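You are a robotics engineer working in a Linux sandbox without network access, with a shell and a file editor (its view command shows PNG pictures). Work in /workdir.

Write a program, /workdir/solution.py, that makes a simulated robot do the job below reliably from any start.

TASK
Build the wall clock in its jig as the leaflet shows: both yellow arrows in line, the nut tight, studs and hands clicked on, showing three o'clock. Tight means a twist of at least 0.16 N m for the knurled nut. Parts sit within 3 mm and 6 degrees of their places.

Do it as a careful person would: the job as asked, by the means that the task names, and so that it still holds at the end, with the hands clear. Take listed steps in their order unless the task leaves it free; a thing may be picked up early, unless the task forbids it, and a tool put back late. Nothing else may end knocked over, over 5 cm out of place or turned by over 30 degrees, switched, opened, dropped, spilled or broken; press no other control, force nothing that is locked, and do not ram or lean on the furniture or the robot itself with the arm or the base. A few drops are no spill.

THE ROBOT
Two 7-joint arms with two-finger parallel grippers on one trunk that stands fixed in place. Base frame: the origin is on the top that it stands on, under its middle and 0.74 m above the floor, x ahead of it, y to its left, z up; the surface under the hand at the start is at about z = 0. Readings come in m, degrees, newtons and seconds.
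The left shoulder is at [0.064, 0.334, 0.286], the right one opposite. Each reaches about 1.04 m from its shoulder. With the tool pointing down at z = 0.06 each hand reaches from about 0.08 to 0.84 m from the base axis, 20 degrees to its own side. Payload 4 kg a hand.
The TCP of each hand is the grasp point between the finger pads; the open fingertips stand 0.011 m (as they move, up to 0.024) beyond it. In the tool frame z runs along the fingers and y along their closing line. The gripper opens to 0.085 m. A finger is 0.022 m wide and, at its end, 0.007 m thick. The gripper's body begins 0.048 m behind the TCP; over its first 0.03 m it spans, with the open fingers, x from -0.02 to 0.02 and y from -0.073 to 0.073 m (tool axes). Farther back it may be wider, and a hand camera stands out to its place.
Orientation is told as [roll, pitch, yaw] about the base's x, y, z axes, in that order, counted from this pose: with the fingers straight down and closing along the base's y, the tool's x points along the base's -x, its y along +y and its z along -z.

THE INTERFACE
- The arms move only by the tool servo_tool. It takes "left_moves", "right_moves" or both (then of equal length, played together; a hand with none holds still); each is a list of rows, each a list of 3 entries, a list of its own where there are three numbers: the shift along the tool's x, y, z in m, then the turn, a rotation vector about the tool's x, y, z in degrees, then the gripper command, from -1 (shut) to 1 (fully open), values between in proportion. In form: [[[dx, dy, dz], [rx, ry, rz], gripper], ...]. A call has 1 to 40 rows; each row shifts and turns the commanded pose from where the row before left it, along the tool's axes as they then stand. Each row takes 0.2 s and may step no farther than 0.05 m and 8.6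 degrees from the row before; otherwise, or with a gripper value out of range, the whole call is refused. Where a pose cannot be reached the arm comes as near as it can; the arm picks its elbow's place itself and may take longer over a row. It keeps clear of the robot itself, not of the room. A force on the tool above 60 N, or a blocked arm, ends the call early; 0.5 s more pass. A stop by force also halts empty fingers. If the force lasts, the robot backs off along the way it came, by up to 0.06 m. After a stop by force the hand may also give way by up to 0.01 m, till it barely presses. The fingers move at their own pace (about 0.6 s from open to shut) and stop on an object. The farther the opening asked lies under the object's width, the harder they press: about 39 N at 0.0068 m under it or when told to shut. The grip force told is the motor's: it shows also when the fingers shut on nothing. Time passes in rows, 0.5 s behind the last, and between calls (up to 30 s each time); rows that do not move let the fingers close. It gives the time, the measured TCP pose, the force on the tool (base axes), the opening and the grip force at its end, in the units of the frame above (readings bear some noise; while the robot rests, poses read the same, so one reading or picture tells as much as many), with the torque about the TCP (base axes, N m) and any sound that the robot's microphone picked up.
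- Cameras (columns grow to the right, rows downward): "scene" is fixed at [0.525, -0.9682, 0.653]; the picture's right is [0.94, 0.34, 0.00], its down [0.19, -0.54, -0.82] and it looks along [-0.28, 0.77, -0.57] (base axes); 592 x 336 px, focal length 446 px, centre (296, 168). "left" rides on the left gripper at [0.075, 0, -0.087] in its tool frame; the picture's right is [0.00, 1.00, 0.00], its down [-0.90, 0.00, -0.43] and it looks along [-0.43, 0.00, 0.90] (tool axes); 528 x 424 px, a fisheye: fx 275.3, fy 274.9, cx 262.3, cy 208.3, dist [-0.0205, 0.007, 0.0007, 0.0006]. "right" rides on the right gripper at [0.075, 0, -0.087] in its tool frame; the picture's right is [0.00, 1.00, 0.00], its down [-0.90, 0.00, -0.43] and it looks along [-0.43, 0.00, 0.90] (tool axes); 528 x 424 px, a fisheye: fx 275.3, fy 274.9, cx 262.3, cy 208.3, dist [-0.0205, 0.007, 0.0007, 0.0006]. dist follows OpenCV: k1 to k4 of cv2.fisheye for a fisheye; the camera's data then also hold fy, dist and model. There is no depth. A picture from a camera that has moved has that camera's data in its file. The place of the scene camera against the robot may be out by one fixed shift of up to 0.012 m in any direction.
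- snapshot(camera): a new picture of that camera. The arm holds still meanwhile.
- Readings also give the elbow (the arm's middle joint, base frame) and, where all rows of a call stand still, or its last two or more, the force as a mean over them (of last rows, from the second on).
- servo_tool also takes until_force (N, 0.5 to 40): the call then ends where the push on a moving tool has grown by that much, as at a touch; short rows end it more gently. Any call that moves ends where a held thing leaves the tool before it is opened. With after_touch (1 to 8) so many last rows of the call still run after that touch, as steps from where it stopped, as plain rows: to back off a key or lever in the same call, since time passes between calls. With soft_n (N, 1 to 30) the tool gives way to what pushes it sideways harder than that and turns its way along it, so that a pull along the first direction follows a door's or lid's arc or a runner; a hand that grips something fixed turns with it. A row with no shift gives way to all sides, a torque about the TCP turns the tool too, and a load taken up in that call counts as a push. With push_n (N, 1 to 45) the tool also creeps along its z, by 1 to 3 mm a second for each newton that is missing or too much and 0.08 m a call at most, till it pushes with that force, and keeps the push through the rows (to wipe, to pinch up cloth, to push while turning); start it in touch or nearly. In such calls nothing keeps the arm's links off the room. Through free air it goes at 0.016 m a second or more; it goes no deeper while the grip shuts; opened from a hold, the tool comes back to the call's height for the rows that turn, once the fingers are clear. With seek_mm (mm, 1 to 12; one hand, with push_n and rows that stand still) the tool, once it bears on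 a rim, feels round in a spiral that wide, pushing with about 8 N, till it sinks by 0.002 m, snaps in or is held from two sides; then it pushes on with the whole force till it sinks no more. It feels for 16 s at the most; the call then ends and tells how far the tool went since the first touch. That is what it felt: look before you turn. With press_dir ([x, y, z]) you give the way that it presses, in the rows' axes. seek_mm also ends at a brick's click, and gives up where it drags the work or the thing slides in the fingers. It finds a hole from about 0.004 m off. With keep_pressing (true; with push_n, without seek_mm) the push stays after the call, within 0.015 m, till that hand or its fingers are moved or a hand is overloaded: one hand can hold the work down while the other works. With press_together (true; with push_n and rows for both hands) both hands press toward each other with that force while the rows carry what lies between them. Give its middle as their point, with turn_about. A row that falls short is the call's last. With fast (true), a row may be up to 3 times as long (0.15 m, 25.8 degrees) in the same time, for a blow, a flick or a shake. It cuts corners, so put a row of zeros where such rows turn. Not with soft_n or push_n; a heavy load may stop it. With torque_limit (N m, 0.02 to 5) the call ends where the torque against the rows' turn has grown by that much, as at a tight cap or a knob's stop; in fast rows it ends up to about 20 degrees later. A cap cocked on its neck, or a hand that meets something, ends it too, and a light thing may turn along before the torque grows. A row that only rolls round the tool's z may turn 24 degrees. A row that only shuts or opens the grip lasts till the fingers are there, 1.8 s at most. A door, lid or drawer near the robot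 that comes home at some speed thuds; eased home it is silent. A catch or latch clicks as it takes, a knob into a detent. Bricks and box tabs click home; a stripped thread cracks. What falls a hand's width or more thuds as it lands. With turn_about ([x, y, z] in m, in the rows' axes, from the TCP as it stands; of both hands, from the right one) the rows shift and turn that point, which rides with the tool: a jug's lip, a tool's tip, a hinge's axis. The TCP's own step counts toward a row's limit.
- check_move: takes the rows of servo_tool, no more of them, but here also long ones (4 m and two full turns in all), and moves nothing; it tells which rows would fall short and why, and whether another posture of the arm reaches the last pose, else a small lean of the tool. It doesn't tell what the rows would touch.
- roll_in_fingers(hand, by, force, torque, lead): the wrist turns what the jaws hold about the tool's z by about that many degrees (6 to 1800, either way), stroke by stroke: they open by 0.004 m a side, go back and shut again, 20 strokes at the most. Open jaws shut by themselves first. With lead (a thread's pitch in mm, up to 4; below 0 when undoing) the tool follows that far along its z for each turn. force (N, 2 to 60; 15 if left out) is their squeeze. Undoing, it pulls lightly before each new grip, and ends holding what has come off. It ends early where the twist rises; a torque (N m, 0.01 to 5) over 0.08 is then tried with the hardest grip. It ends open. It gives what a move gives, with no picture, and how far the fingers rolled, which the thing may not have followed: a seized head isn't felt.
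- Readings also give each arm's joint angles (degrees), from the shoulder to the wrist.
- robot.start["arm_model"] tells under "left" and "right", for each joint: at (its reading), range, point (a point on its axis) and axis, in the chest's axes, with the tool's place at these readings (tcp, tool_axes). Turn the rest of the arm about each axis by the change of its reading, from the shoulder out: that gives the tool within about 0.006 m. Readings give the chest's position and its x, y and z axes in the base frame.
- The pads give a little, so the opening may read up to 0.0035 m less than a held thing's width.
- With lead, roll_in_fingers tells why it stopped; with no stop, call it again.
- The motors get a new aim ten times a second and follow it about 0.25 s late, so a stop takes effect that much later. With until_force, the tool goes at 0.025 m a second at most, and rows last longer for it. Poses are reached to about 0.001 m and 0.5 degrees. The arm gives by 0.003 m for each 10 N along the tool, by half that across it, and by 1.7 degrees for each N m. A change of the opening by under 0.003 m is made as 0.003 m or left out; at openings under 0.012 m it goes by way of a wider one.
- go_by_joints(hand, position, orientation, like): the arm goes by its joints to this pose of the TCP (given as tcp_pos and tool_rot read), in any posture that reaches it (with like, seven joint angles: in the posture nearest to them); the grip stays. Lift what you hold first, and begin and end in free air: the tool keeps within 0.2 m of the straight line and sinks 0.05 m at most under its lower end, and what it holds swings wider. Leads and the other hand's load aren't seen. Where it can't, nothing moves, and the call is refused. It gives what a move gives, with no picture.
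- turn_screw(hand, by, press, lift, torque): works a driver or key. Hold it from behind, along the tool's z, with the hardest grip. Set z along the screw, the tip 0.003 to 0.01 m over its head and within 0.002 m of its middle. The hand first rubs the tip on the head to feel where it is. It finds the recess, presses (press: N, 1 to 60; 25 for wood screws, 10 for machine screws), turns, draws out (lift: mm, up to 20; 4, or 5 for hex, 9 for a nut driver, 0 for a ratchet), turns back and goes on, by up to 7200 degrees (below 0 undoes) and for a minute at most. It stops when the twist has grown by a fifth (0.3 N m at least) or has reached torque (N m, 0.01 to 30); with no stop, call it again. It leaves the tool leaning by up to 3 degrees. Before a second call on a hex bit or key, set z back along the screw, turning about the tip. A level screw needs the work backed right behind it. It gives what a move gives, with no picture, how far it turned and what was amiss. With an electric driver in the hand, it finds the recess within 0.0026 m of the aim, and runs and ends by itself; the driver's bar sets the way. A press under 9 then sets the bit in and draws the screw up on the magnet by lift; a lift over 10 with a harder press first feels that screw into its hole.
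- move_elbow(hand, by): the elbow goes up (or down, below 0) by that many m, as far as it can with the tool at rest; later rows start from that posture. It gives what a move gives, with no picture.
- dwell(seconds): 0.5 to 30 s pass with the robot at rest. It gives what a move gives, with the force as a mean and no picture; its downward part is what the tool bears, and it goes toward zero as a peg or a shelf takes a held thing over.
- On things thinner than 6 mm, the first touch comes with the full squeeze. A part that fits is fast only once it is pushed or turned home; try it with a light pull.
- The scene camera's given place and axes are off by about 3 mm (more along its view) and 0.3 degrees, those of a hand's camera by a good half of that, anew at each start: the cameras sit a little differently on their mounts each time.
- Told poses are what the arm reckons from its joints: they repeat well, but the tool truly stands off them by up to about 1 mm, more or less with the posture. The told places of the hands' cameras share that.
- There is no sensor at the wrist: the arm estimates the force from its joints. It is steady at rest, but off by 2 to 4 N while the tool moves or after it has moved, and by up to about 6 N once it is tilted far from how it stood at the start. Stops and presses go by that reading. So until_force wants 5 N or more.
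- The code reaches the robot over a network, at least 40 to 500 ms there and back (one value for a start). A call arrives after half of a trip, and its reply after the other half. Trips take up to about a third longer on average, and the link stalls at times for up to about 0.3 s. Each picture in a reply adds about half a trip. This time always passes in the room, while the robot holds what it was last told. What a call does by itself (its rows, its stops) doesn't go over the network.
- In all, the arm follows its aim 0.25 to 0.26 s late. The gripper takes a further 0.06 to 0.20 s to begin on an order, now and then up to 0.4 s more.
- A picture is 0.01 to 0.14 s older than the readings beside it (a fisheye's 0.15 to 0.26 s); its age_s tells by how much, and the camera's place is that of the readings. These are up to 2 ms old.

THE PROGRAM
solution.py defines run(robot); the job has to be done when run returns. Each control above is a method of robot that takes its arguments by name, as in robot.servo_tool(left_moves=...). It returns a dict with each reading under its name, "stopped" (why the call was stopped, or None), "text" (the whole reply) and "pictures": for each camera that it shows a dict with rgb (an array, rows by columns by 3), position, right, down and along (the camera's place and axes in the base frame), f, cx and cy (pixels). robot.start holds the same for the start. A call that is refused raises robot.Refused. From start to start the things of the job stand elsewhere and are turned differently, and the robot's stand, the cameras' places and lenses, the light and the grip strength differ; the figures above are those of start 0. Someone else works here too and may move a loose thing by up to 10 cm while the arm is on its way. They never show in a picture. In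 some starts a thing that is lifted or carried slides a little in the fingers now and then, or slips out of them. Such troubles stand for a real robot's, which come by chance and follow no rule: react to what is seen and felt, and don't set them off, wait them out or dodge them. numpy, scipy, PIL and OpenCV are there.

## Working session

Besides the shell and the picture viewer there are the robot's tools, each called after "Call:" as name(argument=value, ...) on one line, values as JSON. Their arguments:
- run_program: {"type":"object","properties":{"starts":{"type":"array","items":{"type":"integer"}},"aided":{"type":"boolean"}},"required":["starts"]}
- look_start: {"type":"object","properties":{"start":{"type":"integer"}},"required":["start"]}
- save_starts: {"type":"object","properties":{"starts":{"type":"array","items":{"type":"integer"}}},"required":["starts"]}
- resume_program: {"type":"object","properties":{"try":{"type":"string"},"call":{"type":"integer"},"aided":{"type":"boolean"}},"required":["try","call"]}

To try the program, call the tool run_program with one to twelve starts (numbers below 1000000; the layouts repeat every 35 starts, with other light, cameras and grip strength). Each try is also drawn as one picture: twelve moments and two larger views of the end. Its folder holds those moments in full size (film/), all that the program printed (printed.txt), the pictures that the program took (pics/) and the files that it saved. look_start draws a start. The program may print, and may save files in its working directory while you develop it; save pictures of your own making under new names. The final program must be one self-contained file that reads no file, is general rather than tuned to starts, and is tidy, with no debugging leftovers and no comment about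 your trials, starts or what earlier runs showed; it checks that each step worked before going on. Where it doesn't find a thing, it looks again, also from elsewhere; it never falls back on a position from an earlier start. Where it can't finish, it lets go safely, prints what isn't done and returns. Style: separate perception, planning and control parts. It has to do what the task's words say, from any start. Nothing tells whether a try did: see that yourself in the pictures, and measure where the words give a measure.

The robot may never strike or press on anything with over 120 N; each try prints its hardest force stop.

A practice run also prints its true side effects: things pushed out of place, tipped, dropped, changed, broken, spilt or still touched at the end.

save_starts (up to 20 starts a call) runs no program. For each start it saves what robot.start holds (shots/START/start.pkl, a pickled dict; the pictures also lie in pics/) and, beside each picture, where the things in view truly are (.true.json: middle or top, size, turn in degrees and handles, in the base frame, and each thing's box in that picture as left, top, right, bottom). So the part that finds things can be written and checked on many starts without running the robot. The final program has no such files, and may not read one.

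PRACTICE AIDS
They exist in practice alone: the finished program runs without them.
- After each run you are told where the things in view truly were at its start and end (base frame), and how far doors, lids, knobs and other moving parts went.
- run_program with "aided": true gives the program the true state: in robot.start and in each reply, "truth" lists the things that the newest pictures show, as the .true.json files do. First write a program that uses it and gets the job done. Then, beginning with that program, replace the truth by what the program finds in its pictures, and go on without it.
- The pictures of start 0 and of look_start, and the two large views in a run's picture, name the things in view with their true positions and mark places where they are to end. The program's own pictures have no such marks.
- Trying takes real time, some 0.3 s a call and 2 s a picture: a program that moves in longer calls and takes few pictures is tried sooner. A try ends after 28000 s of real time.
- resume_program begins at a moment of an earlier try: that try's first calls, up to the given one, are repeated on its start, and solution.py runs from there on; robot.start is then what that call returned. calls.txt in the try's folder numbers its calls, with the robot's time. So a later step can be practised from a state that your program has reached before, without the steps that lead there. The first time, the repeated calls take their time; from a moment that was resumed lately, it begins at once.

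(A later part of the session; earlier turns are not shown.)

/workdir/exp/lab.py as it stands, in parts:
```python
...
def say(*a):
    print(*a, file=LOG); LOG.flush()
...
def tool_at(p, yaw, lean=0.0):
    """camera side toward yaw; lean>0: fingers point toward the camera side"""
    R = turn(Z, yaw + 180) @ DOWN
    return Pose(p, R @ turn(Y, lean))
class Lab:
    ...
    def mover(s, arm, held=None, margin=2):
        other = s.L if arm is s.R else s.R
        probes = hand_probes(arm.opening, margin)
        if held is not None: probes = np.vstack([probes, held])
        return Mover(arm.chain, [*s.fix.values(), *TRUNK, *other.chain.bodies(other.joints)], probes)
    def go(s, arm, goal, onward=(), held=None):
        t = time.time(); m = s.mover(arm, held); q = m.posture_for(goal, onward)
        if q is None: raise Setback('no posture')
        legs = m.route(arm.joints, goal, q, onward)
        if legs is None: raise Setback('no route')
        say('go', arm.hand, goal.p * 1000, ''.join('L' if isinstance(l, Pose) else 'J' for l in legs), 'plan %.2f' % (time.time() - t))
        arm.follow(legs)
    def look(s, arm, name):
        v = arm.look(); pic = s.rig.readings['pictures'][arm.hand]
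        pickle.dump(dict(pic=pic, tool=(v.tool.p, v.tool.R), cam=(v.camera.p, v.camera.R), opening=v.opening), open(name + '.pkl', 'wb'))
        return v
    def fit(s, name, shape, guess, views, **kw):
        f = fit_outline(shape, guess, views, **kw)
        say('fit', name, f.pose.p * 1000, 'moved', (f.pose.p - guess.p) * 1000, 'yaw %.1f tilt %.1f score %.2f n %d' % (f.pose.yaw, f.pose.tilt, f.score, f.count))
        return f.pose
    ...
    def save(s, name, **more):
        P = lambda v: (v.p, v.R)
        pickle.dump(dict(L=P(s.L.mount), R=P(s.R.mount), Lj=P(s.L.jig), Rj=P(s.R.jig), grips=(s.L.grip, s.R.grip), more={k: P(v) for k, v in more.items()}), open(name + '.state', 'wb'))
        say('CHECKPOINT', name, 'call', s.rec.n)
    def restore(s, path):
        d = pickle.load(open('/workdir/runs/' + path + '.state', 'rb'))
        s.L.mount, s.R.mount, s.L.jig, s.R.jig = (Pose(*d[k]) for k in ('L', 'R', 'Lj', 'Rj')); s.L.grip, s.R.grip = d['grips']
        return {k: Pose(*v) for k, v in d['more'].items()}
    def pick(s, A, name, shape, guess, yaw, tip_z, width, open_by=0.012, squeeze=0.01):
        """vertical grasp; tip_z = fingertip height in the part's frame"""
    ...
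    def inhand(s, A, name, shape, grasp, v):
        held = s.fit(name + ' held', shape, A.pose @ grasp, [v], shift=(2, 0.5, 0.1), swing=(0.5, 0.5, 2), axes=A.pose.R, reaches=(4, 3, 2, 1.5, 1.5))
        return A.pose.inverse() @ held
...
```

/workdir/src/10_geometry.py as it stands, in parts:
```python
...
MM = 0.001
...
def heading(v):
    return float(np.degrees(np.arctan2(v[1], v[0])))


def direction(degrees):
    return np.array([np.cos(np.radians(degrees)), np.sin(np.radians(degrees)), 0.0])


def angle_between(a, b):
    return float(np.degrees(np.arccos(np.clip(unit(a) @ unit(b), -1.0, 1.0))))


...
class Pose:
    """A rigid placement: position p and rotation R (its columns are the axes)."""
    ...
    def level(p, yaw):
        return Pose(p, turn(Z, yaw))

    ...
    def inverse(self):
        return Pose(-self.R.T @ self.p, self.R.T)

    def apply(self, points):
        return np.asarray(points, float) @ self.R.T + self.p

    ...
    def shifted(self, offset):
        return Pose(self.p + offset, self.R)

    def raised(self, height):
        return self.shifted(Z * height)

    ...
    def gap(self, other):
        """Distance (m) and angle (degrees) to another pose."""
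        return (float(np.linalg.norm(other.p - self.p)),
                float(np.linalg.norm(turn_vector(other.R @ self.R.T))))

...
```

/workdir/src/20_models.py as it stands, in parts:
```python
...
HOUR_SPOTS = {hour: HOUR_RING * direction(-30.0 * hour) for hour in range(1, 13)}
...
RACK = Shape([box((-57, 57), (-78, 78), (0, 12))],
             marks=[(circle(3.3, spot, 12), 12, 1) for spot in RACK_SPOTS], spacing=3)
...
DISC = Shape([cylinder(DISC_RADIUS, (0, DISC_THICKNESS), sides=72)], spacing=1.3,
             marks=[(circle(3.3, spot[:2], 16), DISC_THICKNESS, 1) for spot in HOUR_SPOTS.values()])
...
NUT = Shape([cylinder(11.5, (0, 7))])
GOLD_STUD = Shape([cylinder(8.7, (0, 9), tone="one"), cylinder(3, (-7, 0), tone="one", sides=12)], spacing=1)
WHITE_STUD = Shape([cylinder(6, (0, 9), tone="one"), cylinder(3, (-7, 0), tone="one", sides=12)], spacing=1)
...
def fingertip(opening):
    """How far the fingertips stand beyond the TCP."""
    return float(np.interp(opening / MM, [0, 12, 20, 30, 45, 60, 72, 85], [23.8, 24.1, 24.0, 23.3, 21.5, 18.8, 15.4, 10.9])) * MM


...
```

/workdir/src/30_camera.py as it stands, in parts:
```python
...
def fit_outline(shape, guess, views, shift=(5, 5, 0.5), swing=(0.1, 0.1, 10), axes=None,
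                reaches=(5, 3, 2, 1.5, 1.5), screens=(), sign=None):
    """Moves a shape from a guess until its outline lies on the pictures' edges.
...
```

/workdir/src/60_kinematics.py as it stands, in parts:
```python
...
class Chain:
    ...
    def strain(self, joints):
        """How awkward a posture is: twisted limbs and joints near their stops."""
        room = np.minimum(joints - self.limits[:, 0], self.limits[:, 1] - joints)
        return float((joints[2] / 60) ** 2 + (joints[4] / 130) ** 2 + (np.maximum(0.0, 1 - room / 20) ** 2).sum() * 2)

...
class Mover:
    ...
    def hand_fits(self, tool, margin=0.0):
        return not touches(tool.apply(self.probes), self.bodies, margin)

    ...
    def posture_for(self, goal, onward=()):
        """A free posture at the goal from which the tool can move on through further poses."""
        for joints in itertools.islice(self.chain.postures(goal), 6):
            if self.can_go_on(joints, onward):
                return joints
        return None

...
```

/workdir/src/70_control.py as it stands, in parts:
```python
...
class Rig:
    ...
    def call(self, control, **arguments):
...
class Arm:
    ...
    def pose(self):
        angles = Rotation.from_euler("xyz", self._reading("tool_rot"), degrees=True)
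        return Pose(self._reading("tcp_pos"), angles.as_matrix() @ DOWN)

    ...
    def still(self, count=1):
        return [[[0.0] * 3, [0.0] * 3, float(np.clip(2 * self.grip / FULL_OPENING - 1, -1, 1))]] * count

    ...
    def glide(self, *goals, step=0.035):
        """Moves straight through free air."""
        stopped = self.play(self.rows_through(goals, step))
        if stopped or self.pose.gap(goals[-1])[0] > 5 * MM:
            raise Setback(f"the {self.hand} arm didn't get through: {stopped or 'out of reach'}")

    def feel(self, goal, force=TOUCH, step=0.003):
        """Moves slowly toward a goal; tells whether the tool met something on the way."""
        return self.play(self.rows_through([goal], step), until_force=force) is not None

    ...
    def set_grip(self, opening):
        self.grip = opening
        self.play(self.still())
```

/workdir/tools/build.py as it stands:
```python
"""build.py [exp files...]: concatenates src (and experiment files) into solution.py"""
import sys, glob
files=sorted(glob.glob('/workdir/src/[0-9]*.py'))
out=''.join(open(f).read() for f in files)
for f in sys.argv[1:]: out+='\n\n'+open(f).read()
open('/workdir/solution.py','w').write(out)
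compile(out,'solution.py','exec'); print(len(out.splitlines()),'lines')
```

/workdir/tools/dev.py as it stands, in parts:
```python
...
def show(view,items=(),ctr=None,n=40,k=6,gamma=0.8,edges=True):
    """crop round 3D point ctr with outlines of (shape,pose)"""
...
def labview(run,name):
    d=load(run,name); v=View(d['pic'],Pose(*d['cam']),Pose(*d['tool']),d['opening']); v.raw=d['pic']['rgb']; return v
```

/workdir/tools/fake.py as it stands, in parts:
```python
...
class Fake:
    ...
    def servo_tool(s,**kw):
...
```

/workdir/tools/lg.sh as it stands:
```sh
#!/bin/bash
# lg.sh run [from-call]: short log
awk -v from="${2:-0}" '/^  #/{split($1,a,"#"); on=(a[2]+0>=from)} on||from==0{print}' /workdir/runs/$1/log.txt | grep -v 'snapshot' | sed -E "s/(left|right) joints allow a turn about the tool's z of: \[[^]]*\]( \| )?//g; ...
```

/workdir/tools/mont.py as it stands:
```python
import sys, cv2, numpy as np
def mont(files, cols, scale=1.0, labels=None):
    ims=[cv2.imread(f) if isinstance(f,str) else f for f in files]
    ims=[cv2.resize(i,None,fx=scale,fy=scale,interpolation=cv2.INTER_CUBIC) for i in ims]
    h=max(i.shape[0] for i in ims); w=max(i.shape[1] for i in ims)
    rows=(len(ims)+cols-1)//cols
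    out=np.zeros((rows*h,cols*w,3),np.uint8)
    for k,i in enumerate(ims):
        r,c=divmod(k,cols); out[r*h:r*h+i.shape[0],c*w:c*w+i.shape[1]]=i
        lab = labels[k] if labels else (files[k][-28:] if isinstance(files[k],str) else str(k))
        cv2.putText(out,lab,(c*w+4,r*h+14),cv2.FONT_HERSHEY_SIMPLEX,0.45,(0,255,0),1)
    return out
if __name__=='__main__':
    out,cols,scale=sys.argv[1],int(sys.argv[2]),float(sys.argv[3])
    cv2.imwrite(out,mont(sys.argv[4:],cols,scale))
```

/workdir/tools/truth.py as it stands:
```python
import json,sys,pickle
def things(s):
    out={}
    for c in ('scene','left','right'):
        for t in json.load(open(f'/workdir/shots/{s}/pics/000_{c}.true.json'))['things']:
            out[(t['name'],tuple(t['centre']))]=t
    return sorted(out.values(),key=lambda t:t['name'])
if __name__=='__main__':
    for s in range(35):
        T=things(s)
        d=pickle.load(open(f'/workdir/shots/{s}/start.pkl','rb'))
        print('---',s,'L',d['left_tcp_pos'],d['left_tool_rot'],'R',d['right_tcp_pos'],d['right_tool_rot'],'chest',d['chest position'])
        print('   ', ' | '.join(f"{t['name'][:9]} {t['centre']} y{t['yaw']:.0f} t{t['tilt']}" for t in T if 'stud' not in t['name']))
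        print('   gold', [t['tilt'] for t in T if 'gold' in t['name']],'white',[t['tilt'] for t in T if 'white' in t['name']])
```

```bash
cd /workdir; tools/lg.sh 017_start0 3 240 | grep -v dwell | sed -E 's/ r=\[[^]]*\]//; s/ M=\[[^]]*\]//'
```

```text
 #3 {} t=480.8 r n=1 p=[ 315.2 -467.3 88.1] F=[1.1, -0.2, -0.8] w=0.0396 g=0.0 
fit gold0 [ 316.33 -467.37 6.69] moved [ 0.33 -0.37 -0.31] yaw -0.4 tilt 0.0 score 0.71 n 66
 #5 {} t=482.2 r n=1 p=[ 315.2 -467.3 88.1] F=[1.1, -0.2, -0.8] w=0.0297 g=0.1 
 #6 {} t=483.4 r n=2 p=[ 316.9 -466.6 46.4] F=[-1.6, 0.2, 1.3] w=0.0297 g=0.2 
 #7 {'until_force': 8} t=485.0 r n=5 p=[ 315.5 -467.7 32.2] F=[-2.2, -2.2, -0.1] w=0.0297 g=0.0 
 #8 {} t=486.3 r n=1 p=[ 315.5 -467.7 32.1] F=[-2.2, -2.2, 0.1] w=0.018 g=17.9 
 #9 {} t=487.4 r n=2 p=[ 315.8 -467.1 92.5] F=[-0.8, -3.1, 0.0] w=0.018 g=18.1 
go right [ 375.59 -182.36 121.11] LLL plan 0.02
 #10 {} t=490.2 r n=11 p=[ 374.6 -182.1 120.3] F=[1.3, -0.8, 0.1] w=0.018 g=18.2 
fit gold held [ 374.48 -182.02 94.88] moved [-0.27 0.36 -0.01] yaw -0.1 tilt 0.2 score 0.72 n 37
fit disc [ 323.97 -128.91 52.02] moved [-0.17 0.31 0.06] yaw 44.3 tilt 0.2 score 0.73 n 411
 #12 {} t=491.4 r n=1 p=[ 378.6 -182.3 101.6] F=[-0.9, -0.4, 1.6] w=0.018 g=18.0 
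 #13 {'until_force': 6} t=493.7 r n=12 p=[ 378.6 -182.5 98. ] F=[-0.5, -0.2, 2.3] w=0.018 g=18.1 STOP8
 F [-0.2 -0.2 2.2] head underside above disc [ 3.27 -0.4 6.56]
 #16 {} t=496.0 r n=1 p=[ 377.1 -182. 103.5] F=[0.4, -1.1, 1.2] w=0.018 g=18.1 
 #17 {} t=496.9 r n=1 p=[ 375.2 -183.9 100.9] F=[1.1, 0.3, 0.8] w=0.018 g=18.3 
 #18 {'until_force': 6} t=498.9 r n=12 p=[ 376.2 -183.4 98. ] F=[1.6, -0.6, 3.0] w=0.018 g=17.8 STOP7
 F [ 1.5 -0.5 3.3] head underside above disc [ 0.57 -1.4 6.46]
 #21 {} t=501.3 r n=1 p=[ 375. -183.1 103.5] F=[1.9, -0.4, 1.1] w=0.018 g=18.0 
 #22 {} t=502.2 r n=1 p=[ 376.5 -181.9 100.9] F=[0.5, -0.5, 0.5] w=0.018 g=17.6 
 #23 {'until_force': 6} t=504.6 r n=12 p=[ 376.4 -182.1 96.9] F=[0.9, -2.1, 2.2] w=0.018 g=17.9 STOP9
 F [ 0.7 -2.2 2.4] head underside above disc [ 0.7 -0.12 5.36]
 #26 {'until_force': 5} t=507.6 r n=7 p=[ 376.4 -182.1 96.7] F=[0.7, -2.3, 1.9] w=0.018 g=18.1 STOP5
 F [ 0.6 -2.3 1.8] head underside above disc [ 0.67 -0.15 5.26]
 #28 {'until_force': 5} t=510.4 r n=7 p=[ 376.5 -182. 96.7] F=[0.7, -2.3, 2.1] w=0.018 g=18.0 STOP5
 F [ 0.7 -2.3 1.9] head underside above disc [ 0.8 -0.12 5.16]
 #30 {'until_force': 5} t=513.1 r n=7 p=[ 376.5 -182. 96.7] F=[0.7, -2.4, 1.8] w=0.018 g=18.2 STOP4
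 F [ 0.6 -2.2 1.7] head underside above disc [ 0.8 -0.12 5.16]
 #32 {'until_force': 8} t=516.1 r n=7 p=[ 376.3 -182.1 95.7] F=[0.0, -1.3, -0.4] w=0.018 g=18.0 STOP6
 F [-0.4 -1.3 -0.7] head underside above disc [ 0.67 -0.15 4.16]
 #35 {'until_force': 15} t=520.6 r n=12 p=[ 375.5 -181.6 108. ] F=[-0.1, -0.9, 1.8] w=0.018 g=17.2 
 #37 {} t=521.9 r n=1 p=[ 375.6 -181.6 107.9] F=[-0.2, -1.1, 2.1] w=0.0297 g=0.0 
 #38 {} t=523.0 r n=2 p=[ 375.9 -182.1 148.4] F=[-0.1, 0.3, -1.1] w=0.0297 g=0.0 
go right [ 687. -230. 87.03] LLL plan 0.02
 #40 {} t=526.3 r n=12 p=[ 686.4 -229.2 85. ] F=[-0.2, -2.2, 1.0] w=0.0297 g=0.0 
 #41 {} t=527.4 r n=1 p=[ 686.8 -229.7 85.4] F=[-1.3, -3.1, 1.7] w=0.0396 g=0.0 
fit gold1 [ 687.08 -230.12 6.68] moved [ 0.08 -0.12 -0.32] yaw 2.3 tilt 0.0 score 0.68 n 66
 #43 {} t=528.7 r n=1 p=[ 686.8 -229.7 85.4] F=[-1.2, -3.1, 1.6] w=0.0297 g=0.1 
 #44 {} t=529.7 r n=2 p=[ 687.3 -229.7 46.6] F=[0.2, -0.3, 1.3] w=0.0297 g=0.0 
 #45 {'until_force': 8} t=531.4 r n=5 p=[ 686.2 -229.7 31.9] F=[0.6, -2.9, 0.9] w=0.0297 g=0.2 
 #46 {} t=532.9 r n=1 p=[ 686.4 -229.7 32.2] F=[0.5, -5.1, 0.3] w=0.018 g=18.3 
 #47 {} t=533.9 r n=2 p=[ 686.6 -229.5 92.2] F=[-0.6, -1.8, -0.3] w=0.018 g=17.6 
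go right [376.85 -77.21 121.26] LLL plan 0.02
 #48 {} t=537.0 r n=12 p=[376.3 -77.5 121.7] F=[-0.3, -3.4, 2.1] w=0.018 g=17.2 
fit gold held [376.8 -77.65 96.17] moved [-0.08 0.43 -0.02] yaw 2.3 tilt 0.1 score 0.72 n 36
fit disc [ 323.61 -129.11 52.16] moved [-0.36 -0.2 0.14] yaw 44.5 tilt 0.2 score 0.66 n 465
 #50 {} t=538.3 r n=1 p=[375.6 -77.5 100.3] F=[0.1, -3.4, 0.5] w=0.018 g=18.0 
 #51 {'until_force': 6} t=540.5 r n=12 p=[376.6 -77. 97.5] F=[-1.4, -2.4, 1.4] w=0.018 g=17.9 STOP8
 F [-1.4 -2.4 1.5] head underside above disc [0.56 0.25 5.81]
 #54 {} t=543.0 r n=1 p=[376.6 -77. 97.4] F=[-1.2, -2.1, -0.1] w=0.0297 g=0.0 
 #55 {} t=543.8 r n=1 p=[376.4 -77. 127.4] F=[-0.4, -4.1, 0.8] w=0.0297 g=0.1 
fit loose [376.06 -77.76 69.94] moved [-0.3 -0.56 1.79] yaw -0.0 tilt 1.4 score 0.11 n 66
 #57 {} t=545.4 r n=1 p=[376.3 -76.9 127. ] F=[-0.2, -3.9, 0.7] w=0.0 g=30.8 
 #58 {} t=546.2 r n=1 p=[375.7 -77.8 108.1] F=[1.1, -1.9, 0.8] w=0.0 g=31.9 
 #59 {'until_force': 6} t=549.3 r n=12 p=[376.9 -76.8 100.4] F=[0.8, -1.5, 1.7] w=0.0 g=31.1 STOP12
 F [ 0.7 -1.2 1. ] head underside above disc [ 0.42 -1.04 9.12]
 #61 {'until_force': 5} t=551.8 r n=12 p=[376.8 -77.6 100.7] F=[0.4, -1.3, 1.1] w=0.0 g=31.6 STOP3
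 F [ 0.6 -1.2 0.8] head underside above disc [ 0.82 -0.54 9.02]
 #63 {'until_force': 5} t=554.6 r n=12 p=[376.6 -77.4 100.7] F=[1.2, -1.8, 1.2] w=0.0 g=31.6 STOP5
 F [ 1.1 -1.8 0.9] head underside above disc [ 0.52 -0.44 9.02]
 #65 {'until_force': 8} t=557.5 r n=12 p=[376.7 -77.2 100.7] F=[1.2, -1.3, 1.4] w=0.0 g=31.9 STOP5
 F [ 0.9 -1.6 0.8] head underside above disc [ 0.62 -0.14 9.02]
 #67 {} t=559.5 r n=1 p=[376.3 -78. 130. ] F=[0.8, -4.2, 0.9] w=0.0 g=31.0 
 #68 {} t=560.8 r n=1 p=[376.2 -78.2 130.5] F=[1.4, -4.2, 0.9] w=0.03 g=0.0 
fit in [376.77 -76.84 68.49] moved [0.41 0.36 0.34] yaw -0.1 tilt 5.3 score 0.22 n 66
CHECKPOINT gold call 69
```

```bash
cd /workdir; cat > /tmp/d2.py <<'EOF'
exec(open('/workdir/tools/dev.py').read())
ims=[]
for n in ['gold0_seen','goldover0','goldtry02.00','goldtry000','goldpulled','goldin0','gold1_seen','goldover1','goldtry100','goldloose','goldin1','goldin1']:
    v=labview('017_start0',n); ims.append(show(v,[],ctr=v.tool.apply([0,0,0.025 if 'seen' not in n and 'in' not in n else 0.06]),n=60,k=3))
cv2.imwrite('/workdir/v/a.png',np.vstack([np.hstack(ims[:4]),np.hstack(ims[4:8]),np.hstack(ims[8:])]))
EOF
python3 /tmp/d2.py
```

```text
(no output)
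```

View /workdir/v/a.png

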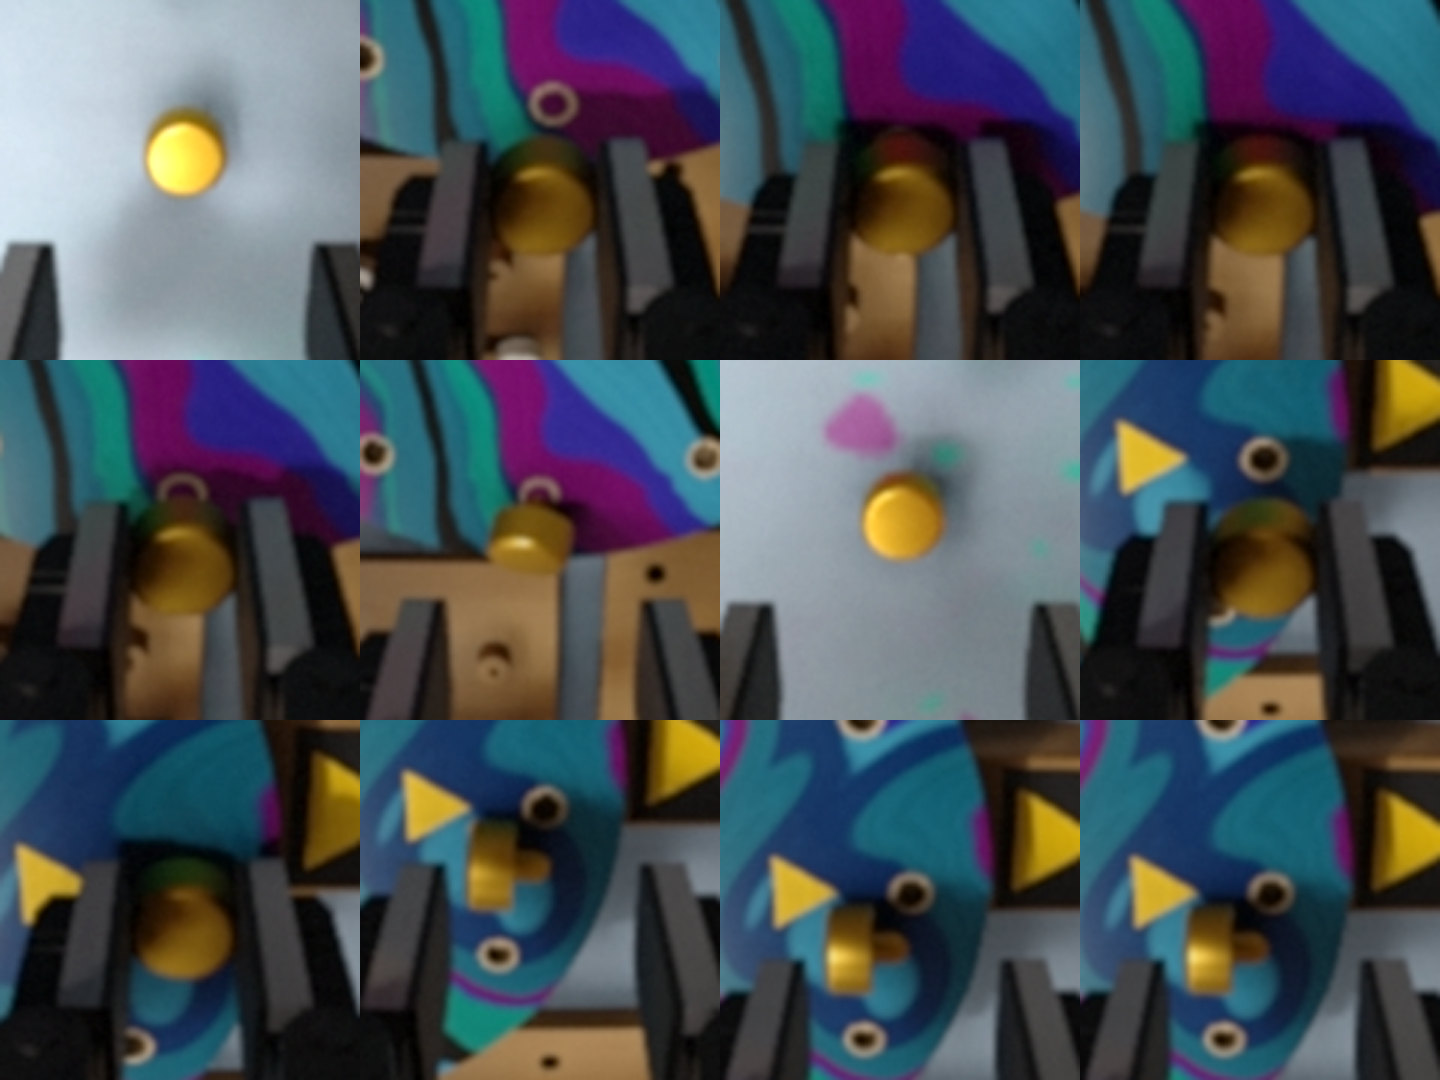

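```bash
cd /workdir; cat > exp/a9.py <<'EOF'
def run(robot):
    b = Lab(robot); L, R = b.L, b.R
    st = b.restore('016_start0/nutdown'); D = st['D']; b.fix['disc'] = (DISC, D)
    try:
        R.set_grip(0.0)
        for f in (6, 9, 12, 15, 20, 25):
            R.feel(R.pose.raised(-0.014), f, step=0.001); b.look(R, f'press{f}')
        R.feel(R.pose.raised(0.012), 15, step=0.001); b.look(R, 'goldpulled')
        R.set_grip(0.03); R.glide(R.pose.raised(0.04)); b.look(R, 'goldin0')
        for k, (spot, hour, off) in enumerate((((0.687, -0.23), 12, (2, 0, 0)),)):
            grasp = b.pick(R, f'gold{k}', GOLD_STUD, Pose([*spot, 0.0065]), 135, 0.002, 0.0174, squeeze=0.02)
            hole = D.apply(np.r_[HOUR_SPOTS[hour][:2], 14] * MM)
            T = tool_at(hole + Z * 0.055, 135); b.go(R, T); v = b.look(R, f'goldover{k}')
            grasp = b.inhand(R, 'gold', GOLD_STUD, grasp, v)
            D = b.fit('disc', DISC, D, [v], shift=(3, 3, 0.1), swing=(.1, .1, 3), screens=[(GOLD_STUD, R.pose @ grasp)])
            hole = D.apply(np.r_[HOUR_SPOTS[hour][:2], 14] * MM)
            def over(z, off=(0, 0, 0)): return T.shifted(hole + Z * z + np.array(off) * MM - (T @ grasp).p)
            R.glide(over(0.0085, off))
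            b.rig.call('servo_tool', right_moves=R.still(2), push_n=20, seek_mm=4)
            say('   F', R.force, 'head underside above disc', ((R.pose @ grasp).p - hole) * 1000); b.look(R, 'sought')
            R.set_grip(0.03); R.glide(R.pose.raised(0.03)); v = b.look(R, 'goldin1')
            b.fit('in', GOLD_STUD, Pose(hole + Z * 0.002), [v], shift=(1, 1, 3), swing=(5, 5, 1))
        b.save('gold', D=D)
    except Setback as e:
        say('SETBACK', e)
EOF
python3 tools/build.py exp/lab.py exp/a9.py
```

```text
1011 lines
```

Call:
resume_program(try="runs/017_start0", call=211, aided=true)

```text
start 0: the program ran to its end; ended at 548 s after 34 calls; force stops 0; side effects: none; picture: runs/018_start0/film.png
truly, at the start (base frame, m): clock movement middle [0.059, -0.157, 0.026], turned -17.0 degrees; rubber washer middle [0.356, -0.302, 0.019], turned -45.0 degrees; poured disc middle [0.214, 0.066, 0.057], turned -20.0 degrees; steel washer middle [0.392, -0.339, 0.019], turned -45.0 degrees; knurled nut middle [0.467, -0.342, 0.012], turned 41.0 degrees; hour hand middle [0.408, -0.296, 0.022], turned -51.0 degrees; minute hand middle [0.471, -0.287, 0.018], turned -135.0 degrees; gold hour stud middle [0.26, -0.408, 0.008], turned -149.0 degrees; white hour stud middle [0.216, -0.215, 0.006], turned -86.0 degrees; white hour stud middle [0.629, -0.381, 0.006], turned 169.0 degrees; gold hour stud middle [0.204, -0.339, 0.008], turned 172.0 degrees; white hour stud middle [0.434, -0.006, 0.006], turned 36.0 degrees; white hour stud middle [0.321, -0.37, 0.006], turned -72.0 degrees; gold hour stud middle [0.687, -0.23, 0.008], turned -142.0 degrees; white hour stud middle [0.691, -0.112, 0.006], turned 11.0 degrees; white hour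 stud middle [0.574, -0.308, 0.006], turned -75.0 degrees
truly, at the end (base frame, m): clock movement middle [0.331, -0.122, 0.066], turned -45.0 degrees; poured disc middle [0.324, -0.129, 0.059], turned -46.0 degrees; knurled nut middle [0.325, -0.129, 0.071], turned 21.0 degrees; hour hand middle [0.408, -0.296, 0.022], turned -51.0 degrees; minute hand middle [0.471, -0.287, 0.018], turned -135.0 degrees; gold hour stud middle [0.26, -0.408, 0.008], turned -149.0 degrees; white hour stud middle [0.629, -0.381, 0.006], turned 169.0 degrees; gold hour stud middle [0.204, -0.339, 0.008], turned 172.0 degrees; white hour stud middle [0.434, -0.006, 0.006], turned 36.0 degrees; white hour stud middle [0.321, -0.37, 0.006], turned -72.0 degrees; gold hour stud middle [0.378, -0.078, 0.067], turned -143.0 degrees; white hour stud middle [0.691, -0.112, 0.006], turned 11.0 degrees; white hour stud middle [0.574, -0.308, 0.006], turned -75.0 degrees; gold hour stud middle [0.376, -0.182, 0.068], turned 53.0 degrees; white hour stud middle [0.204, -0.048, 0.006], turned -15.0 degrees; white hour stud middle [0.161, -0.206, 0.006], turned -15.0 degrees
```

```bash
cd /workdir; tools/lg.sh 018_start0 0 400 | grep -v dwell | sed -E 's/ r=\[[^]]*\]//; s/ M=\[[^]]*\]//'; grep -E "TEXT|sound" runs/018_start0/log.txt | sed -n '1,7p' | cut -c1-500;  cat > /tmp/d2.py <<'EOF'
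exec(open('/workdir/tools/dev.py').read())
ims=[]
for n in ['press6','press12','press25','goldpulled','goldin0','goldover0','sought','goldin1']:
    v=labview('018_start0',n); ims.append(show(v,[],ctr=v.tool.apply([0,0,0.025 if 'seen' not in n and 'in' not in n else 0.06]),n=60,k=3))
cv2.imwrite('/workdir/v/a.png',np.vstack([np.hstack(ims[:4]),np.hstack(ims[4:8])]))
EOF
python3 /tmp/d2.py
```

```text
 #1 {} t=503.3 r n=1 p=[ 376. -182.2 101.1] F=[1.0, -1.6, 1.5] w=0.018 g=38.1 
 #2 {'until_force': 6} t=505.6 r n=14 p=[ 376.4 -182. 96.8] F=[0.9, -2.0, 3.7] w=0.018 g=39.3 STOP8
 #4 {'until_force': 9} t=507.7 r n=14 p=[ 376.2 -182.1 95.6] F=[1.1, -2.9, 2.4] w=0.018 g=39.0 STOP6
 #6 {'until_force': 12} t=510.3 r n=14 p=[ 376. -182. 93.3] F=[-0.2, -2.2, -0.6] w=0.018 g=38.6 STOP8
 TEXT heard: snap | STOP8
 #8 {'until_force': 15} t=513.2 r n=14 p=[ 376.2 -182.1 91.1] F=[-0.5, -2.9, 2.7] w=0.018 g=38.9 STOP10
 #10 {'until_force': 20} t=516.1 r n=14 p=[ 376.1 -182.4 90.6] F=[-0.6, -1.6, 2.0] w=0.0177 g=39.2 STOP10
 #12 {'until_force': 25} t=519.6 r n=14 p=[ 376.4 -182.7 89.7] F=[-0.6, -1.4, 2.3] w=0.0177 g=38.2 STOP13
 #14 {'until_force': 15} t=522.9 r n=12 p=[ 375.9 -181.6 100.7] F=[-0.3, -1.5, -2.7] w=0.0177 g=39.0 
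 #16 {} t=524.4 r n=1 p=[ 375.9 -181.6 101.6] F=[0.6, -2.6, 0.4] w=0.03 g=0.0 
 #17 {} t=525.5 r n=2 p=[ 375.3 -181.9 141.5] F=[0.6, -3.0, -0.5] w=0.03 g=0.0 
go right [ 687. -230. 87.53] LLL plan 0.03
 #19 {} t=528.8 r n=12 p=[ 687.6 -230.2 85.9] F=[0.5, -2.8, -0.1] w=0.03 g=0.0 
 #20 {} t=529.9 r n=1 p=[ 687.9 -229.8 86. ] F=[0.9, -1.8, 1.0] w=0.0393 g=0.0 
fit gold0 [ 687.64 -230.41 6.19] moved [ 0.64 -0.41 -0.31] yaw 1.6 tilt 0.0 score 0.73 n 66
 #22 {} t=531.4 r n=1 p=[ 688. -229.9 86. ] F=[0.8, -1.7, 1.1] w=0.0291 g=0.0 
 #23 {} t=532.5 r n=2 p=[ 687.2 -230. 47.6] F=[-0.3, -4.4, 0.0] w=0.0291 g=0.0 
 #24 {'until_force': 8} t=534.4 r n=6 p=[ 687.5 -230.2 31.7] F=[0.8, -2.6, 0.1] w=0.0291 g=0.2 
 #25 {} t=535.6 r n=1 p=[ 687.6 -230.2 32. ] F=[0.6, -2.4, 0.0] w=0.018 g=38.8 
 #26 {} t=536.7 r n=2 p=[ 687.1 -230. 91.9] F=[1.1, -0.9, -1.4] w=0.018 g=39.2 
go right [377.23 -77.72 121.15] LLL plan 0.02
 #27 {} t=539.9 r n=12 p=[377.9 -78.5 120.1] F=[-0.2, -1.0, -1.1] w=0.018 g=39.5 
fit gold held [378.07 -78.42 94.27] moved [ 0.08 0.24 -0.02] yaw 1.7 tilt 0.1 score 0.74 n 38
fit disc [ 324.2 -129.09 51.98] moved [0.06 0.13 0.02] yaw 44.5 tilt 0.2 score 0.68 n 471
 #29 {} t=541.1 r n=1 p=[378.3 -77.3 100.4] F=[0.2, -0.7, 1.3] w=0.018 g=39.3 
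 #30 {'push_n': 20, 'seek_mm': 4} t=545.9 r n=2 p=[378.2 -77.4 91.2] F=[-0.7, -1.7, 3.5] w=0.0177 g=39.3 stopped in row 2 (right hand): it sank and bears again, or is held from two sides; the commanded pose is now the measured one
 TEXT the right tool went since the first touch: [0.0001, -0.0001, -0.0056] | heard: snap | stopped in row 2 (right hand): it sank and bears again, or is held from two sides; the commanded pose is now the measured one
 F [-0.7 -1.7 3.5] head underside above disc [ 1.26 -0.05 -0.75]
 #32 {} t=547.2 r n=1 p=[378.3 -77.3 91.1] F=[0.1, -1.2, 2.4] w=0.03 g=0.1 
 #33 {} t=548.1 r n=1 p=[378. -78.1 120.4] F=[1.5, -1.1, -0.4] w=0.03 g=0.1 
fit in [378.06 -77.98 64.71] moved [ 1.11 -0.75 -3.41] yaw 0.1 tilt 3.2 score 0.77 n 66
CHECKPOINT gold call 34
     TEXT right joints allow a turn about the tool's z of: [360.0, -140.0]
     TEXT right joints allow a turn about the tool's z of: [360.0, -140.0] | stopped in row 8 (right hand): the force on the tool changed by as much as was asked; the commanded pose now lies on the row's line, as far along as the tool got
     TEXT right joints allow a turn about the tool's z of: [360.0, -140.0] | stopped in row 6 (right hand): the force on the tool changed by as much as was asked; the commanded pose now lies on the row's line, as far along as the tool got
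     TEXT right joints allow a turn about the tool's z of: [360.0, -140.0] | heard: snap | stopped in row 8 (right hand): the force on the tool changed by as much as was asked; the commanded pose now lies on the row's line, as far along as the tool got
     TEXT right joints allow a turn about the tool's z of: [350.0, -140.0] | stopped in row 10 (right hand): the force on the tool changed by as much as was asked; the commanded pose now lies on the row's line, as far along as the tool got
     TEXT right joints allow a turn about the tool's z of: [350.0, -140.0] | stopped in row 10 (right hand): the force on the tool changed by as much as was asked; the commanded pose now lies on the row's line, as far along as the tool got
     TEXT right joints allow a turn about the tool's z of: [350.0, -130.0] | stopped in row 13 (right hand): the force on the tool changed by as much as was asked; the commanded pose now lies on the row's line, as far along as the tool got
```

View /workdir/v/a.png

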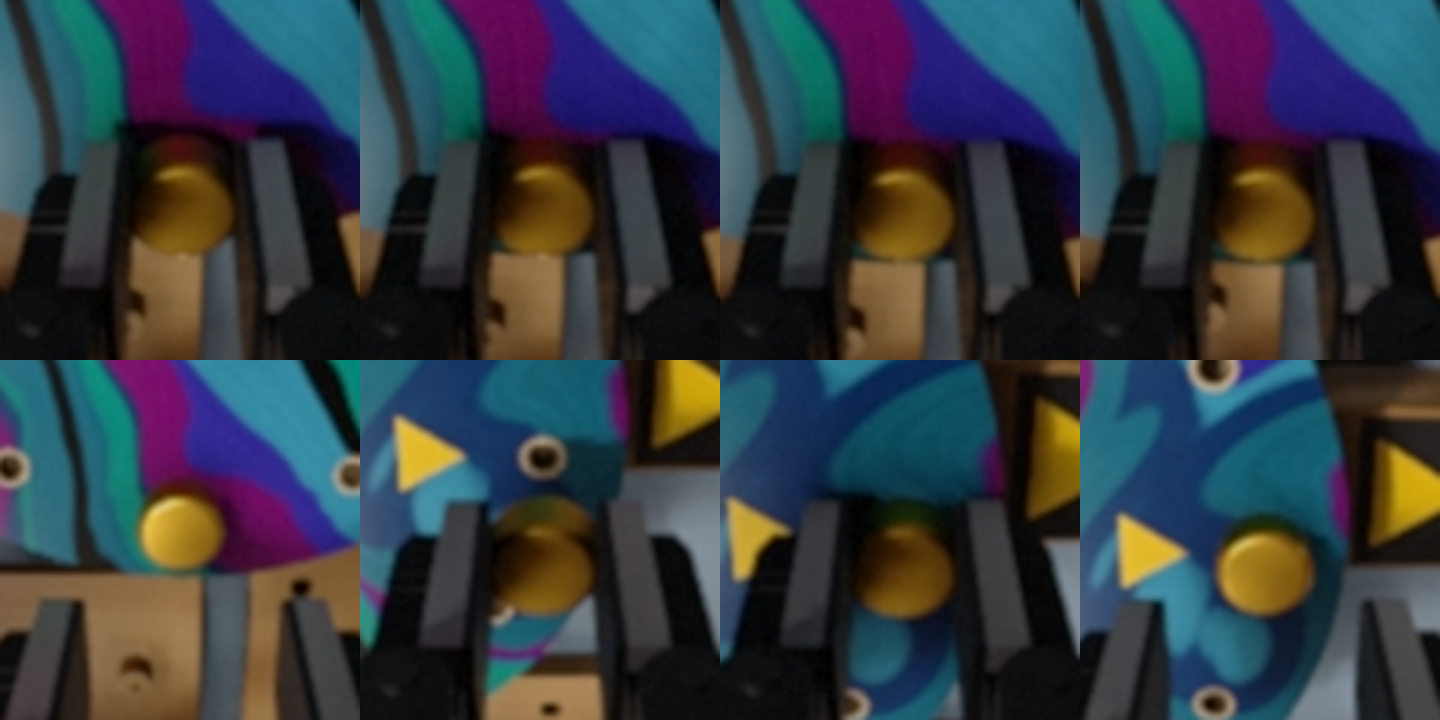

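```bash
cd /workdir
sed -i 's/cylinder(3, (-7, 0), tone="one", sides=12)/cylinder(3, (-6.5, 0), tone="one", sides=12)/' src/20_models.py
cat > exp/a10.py <<'EOF'
def run(robot):
    b = Lab(robot); L, R = b.L, b.R
    st = b.restore('018_start0/gold'); D = st['D']; b.fix['disc'] = (DISC, D)
    def lying(c, yaw): 
        a = direction(yaw); return Pose(np.r_[c[:2], 0.006] - a * 0.00125, np.array([Z, np.cross(a, Z), a]).T)
    def find(name, c):
        b.go(R, tool_at([*c, 0.085], 135)); v = b.look(R, name)
        fits = [fit_outline(WHITE_STUD, lying(c, y), [v], shift=(3, 3, 0.1), swing=(.1, .1, 20)) for y in range(0, 360, 30)]
        f = max(fits, key=lambda f: f.score); say('found', f.pose.p * 1000, heading(f.pose.axis), [round(f.score, 2) for f in fits]); return f.pose
    def grasp_for(theta, h0):
        t = np.radians(theta); back = np.array([np.cos(t), 0, np.sin(t)]); x = np.array([-np.sin(t), 0, np.cos(t)])
        corner = np.array([-5.2 + 22 * np.sin(t), 0, h0]) * MM
        return Pose(corner + x * 0.011 + back * fingertip(0.012), np.array([x, np.cross(-back, x), -back]).T)
    try:
        R.set_grip(0.028)
        v = None
        for k, (c, mode) in enumerate((((0.574, -0.308), 'table'), ((0.629, -0.381), 'rack'), ((0.691, -0.112), 'table'))):
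            S = find(f'w{k}', c); G = grasp_for(28, -5) if mode == 'table' else grasp_for(23, -3)
            T = S @ G; b.go(R, T.shifted(-T.axis * 0.045), [T]); v = b.look(R, f'wnear{k}')
            S = b.fit('near', WHITE_STUD, S, [v], shift=(2, 2, 0.1), swing=(.1, .1, 10)); T = S @ G
            R.glide(T.shifted(-T.axis * 0.012)); R.feel(T, 8); R.set_grip(0.0); grasp = R.pose.inverse() @ S; grasp.p[1] = 0
            R.glide(R.pose.raised(0.06)); v = b.look(R, f'wheld{k}')
            held = b.fit('held', WHITE_STUD, R.pose @ grasp, [v], shift=(2, 0.3, 1), swing=(0.5, 5, 1), axes=R.pose.R); say('   tilt in hand', angle_between(held.axis, (R.pose @ grasp).axis))
            grasp = R.pose.inverse() @ held if 0 else grasp
            rack = b.fix['rack'][1]
            spot = np.r_[c, 0.0065] if mode == 'table' else rack.apply([0.0, -0.063, 0.0185])
            m = b.mover(R); options = []
            for az in range(0, 360, 20):
                P = Pose.level(spot, az) @ grasp.inverse(); q = m.posture_for(P.raised(0.03), [P])
                if q is not None and m.hand_fits(P.raised(0.005)): options.append((round(R.chain.strain(q) + P.gap(R.pose)[1] / 100, 2), az))
            say('options', sorted(options))
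            for _, az in sorted(options):
                P = Pose.level(spot, az) @ grasp.inverse()
                try: b.go(R, P.raised(0.03), [P]); break
                except Setback as e: say(az, e)
            v = b.look(R, f'wover{k}')
            if mode == 'rack':
                rack = b.fit('rack', RACK, rack, [v], shift=(3, 3, 0.1), swing=(.1, .1, 1), reaches=(8, 5, 3, 2, 1.5, 1.5)); spot = rack.apply([0.0, -0.063, 0.0185]); P = Pose.level(spot, az) @ grasp.inverse()
            R.glide(P.raised(0.005)); R.feel(P.raised(-0.003), 5, step=0.001); say('stud at', ((R.pose @ grasp).p - spot) * 1000); b.look(R, f'wdown{k}')
            R.set_grip(0.028); b.look(R, f'wopen{k}'); R.glide(R.pose.shifted(-R.pose.axis * 0.02 + Z * 0.03)); b.look(R, f'wleft{k}')
        b.save('white', D=D)
    except Setback as e:
        say('SETBACK', e)
EOF
python3 tools/build.py exp/lab.py exp/a10.py; python3 tools/fake.py 0 014_start0 018_start0; grep -v '^  ' /tmp/dry/log.txt | cut -c1-250; python3 tools/truth.py | grep gold
```

```text
1029 lines
go right [ 574. -308.   85.] LLL plan 0.02
found [ 576.6  -306.25    6.  ] -115.63931086677715 [0.1, 0.09, 0.11, 0.1, 0.07, 0.08, 0.13, 0.07, 0.13, 0.08, 0.07, 0.1]
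go right [ 560.52 -339.74   66.98] LJL plan 0.05
fit near [ 576.25 -305.67    6.  ] moved [-0.35  0.58  0.  ] yaw 61.3 tilt 90.0 score 0.06 n 69
fit held [ 576.23 -305.66   66.  ] moved [0. 0. 0.] yaw 61.3 tilt 90.0 score 0.00 n 0
options [(1.66, 280), (1.88, 260), (2.25, 240), (2.42, 300)]
go right [ 577.68 -328.92   52.53] LJL plan 0.06
stud at [-0.05 -0.01 -3.  ]
go right [ 629. -381.   85.] LLL plan 0.01
found [ 631.52 -379.27    6.  ] -115.93963959292505 [0.12, 0.09, 0.11, 0.1, 0.05, 0.08, 0.13, 0.07, 0.13, 0.08, 0.08, 0.1]
go right [ 616.59 -409.96   68.71] LJL plan 0.06
fit near [ 631.82 -380.17    6.  ] moved [ 0.29 -0.9  -0.  ] yaw -113.7 tilt 90.0 score 0.07 n 70
fit held [ 631.8  -380.16   66.  ] moved [0. 0. 0.] yaw -113.7 tilt 90.0 score 0.00 n 0
options [(1.71, 280), (1.84, 300), (2.0, 260), (2.24, 220), (2.25, 240)]
go right [ 558.7  -272.28   65.04] LJL plan 0.06
fit rack [ 510.18 -205.72    0.  ] moved [-0.29  1.05  0.  ] yaw 45.5 tilt 0.0 score 0.06 n 244
stud at [-0. -0. -3.]
SETBACK no route
   gold [0, 0, 0] white [90, 90, 90, 90, 90, 90]
   gold [0, 0, 0] white [90, 90, 90, 90, 107, 90]
   gold [0, 0, 0] white [90, 90, 90, 90, 90, 90]
   gold [0, 0, 0] white [90, 90, 90, 90, 90, 90]
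   gold [0, 0, 0] white [90, 90, 90, 90, 90, 90]
   gold [0, 0, 0, 0] white [90, 90, 90, 90, 90]
   gold [0, 0, 0] white [90, 0, 90, 90, 90, 90]
   gold [0, 0, 0] white [90, 90, 90, 90, 90, 90]
   gold [0, 0, 0] white [90, 90, 90, 90, 90, 90]
   gold [0, 0, 0] white [90, 90, 90, 90, 90, 90]
   gold [0, 0, 0] white [90, 90, 90, 90, 90, 90]
   gold [0, 0, 0] white [90, 90, 90, 90, 90, 90]
   gold [90, 0, 0] white [180, 90, 90, 90, 90, 90]
   gold [0, 0, 0] white [90, 90, 180, 90, 90, 90]
   gold [0, 0, 0] white [90, 90, 90, 90, 90, 90]
   gold [0, 0, 0] white [90, 90, 90, 90, 90, 90]
   gold [0, 0, 0] white [90, 90, 90, 90, 0, 90]
   gold [0, 0, 0] white [90, 90, 90, 90, 90, 0]
   gold [0, 45, 0] white [90, 90, 90, 90, 90, 90]
   gold [0, 44, 0] white [90, 90, 90, 90, 90, 90]
   gold [0, 0, 0] white [90, 90, 90, 90, 90, 90]
   gold [0, 0, 0] white [90, 90, 90, 90, 90, 90]
   gold [0, 0, 0] white [90, 90, 90, 90, 90, 90]
   gold [0, 0, 0] white [90, 180, 90, 90, 90, 90]
   gold [0, 0, 0] white [90, 90, 90, 90, 90, 90]
   gold [0, 0, 0] white [90, 90, 90, 90, 90, 90]
   gold [0, 0, 0] white [90, 90, 90, 90, 90, 90]
   gold [0, 0, 0] white [90, 90, 90, 90, 90, 90]
   gold [0, 0, 0] white [90, 90, 90, 90, 90, 90]
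   gold [0, 0, 0] white [90, 90, 90, 90, 90, 90]
   gold [0, 0, 0] white [90, 90, 90, 90, 90, 90]
   gold [0, 0, 0] white [90, 90, 90, 90, 90, 0]
   gold [0, 0, 0] white [90, 90, 90, 90, 90, 90]
   gold [0, 0, 0] white [90, 90, 90, 90, 90, 90]
   gold [0, 0, 0] white [0, 90, 90, 90, 90, 90]
```

```bash
cd /workdir; sed -i "s/((0.629, -0.381), 'rack'), ((0.691, -0.112), 'table')/((0.691, -0.112), 'table'), ((0.629, -0.381), 'rack')/" exp/a10.py; python3 tools/build.py exp/lab.py exp/a10.py; python3 tools/fake.py 0 014_start0 018_start0; grep -v '^  ' /tmp/dry/log.txt | cut -c1-150 | grep -E 'go|opt|SET'
```

```text
1029 lines
go right [ 574. -308.   85.] LLL plan 0.02
go right [ 560.52 -339.74   66.98] LJL plan 0.05
options [(1.66, 280), (1.88, 260), (2.25, 240), (2.42, 300)]
go right [ 577.68 -328.92   52.53] LJL plan 0.06
SETBACK no route
```

Call:
resume_program(try="runs/018_start0", call=245, aided=true)

```text
start 0: the program ran to its end; ended at 571 s after 19 calls; force stops 0; side effects: none; picture: runs/019_start0/film.png
truly, at the start (base frame, m): clock movement middle [0.059, -0.157, 0.026], turned -17.0 degrees; rubber washer middle [0.356, -0.302, 0.019], turned -45.0 degrees; poured disc middle [0.214, 0.066, 0.057], turned -20.0 degrees; steel washer middle [0.392, -0.339, 0.019], turned -45.0 degrees; knurled nut middle [0.467, -0.342, 0.012], turned 41.0 degrees; hour hand middle [0.408, -0.296, 0.022], turned -51.0 degrees; minute hand middle [0.471, -0.287, 0.018], turned -135.0 degrees; gold hour stud middle [0.26, -0.408, 0.008], turned -149.0 degrees; white hour stud middle [0.216, -0.215, 0.006], turned -86.0 degrees; white hour stud middle [0.629, -0.381, 0.006], turned 169.0 degrees; gold hour stud middle [0.204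, -0.339, 0.008], turned 172.0 degrees; white hour stud middle [0.434, -0.006, 0.006], turned 36.0 degrees; white hour stud middle [0.321, -0.37, 0.006], turned -72.0 degrees; gold hour stud middle [0.687, -0.23, 0.008], turned -142.0 degrees; white hour stud middle [0.691, -0.112, 0.006], turned 11.0 degrees; white hour stud middle [0.574, -0.308, 0.006], turned -75.0 degrees
truly, at the end (base frame, m): clock movement middle [0.331, -0.122, 0.066], turned -45.0 degrees; poured disc middle [0.324, -0.129, 0.059], turned -46.0 degrees; knurled nut middle [0.325, -0.129, 0.071], turned 21.0 degrees; hour hand middle [0.408, -0.296, 0.022], turned -51.0 degrees; minute hand middle [0.471, -0.287, 0.018], turned -135.0 degrees; gold hour stud middle [0.26, -0.408, 0.008], turned -149.0 degrees; white hour stud middle [0.216, -0.215, 0.006], turned -86.0 degrees; gold hour stud middle [0.204, -0.339, 0.008], turned 172.0 degrees; white hour stud middle [0.434, -0.006, 0.006], turned 36.0 degrees; white hour stud middle [0.321, -0.37, 0.006], turned -72.0 degrees; gold hour stud middle [0.378, -0.078, 0.067], turned -143.0 degrees; white hour stud middle [0.691, -0.112, 0.006], turned 11.0 degrees; white hour stud middle [0.575, -0.308, 0.008], turned -77.0 degrees; gold hour stud middle [0.376, -0.182, 0.068], turned 53.0 degrees; white hour stud middle [0.161, -0.206, 0.006], turned -15.0 degrees
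```

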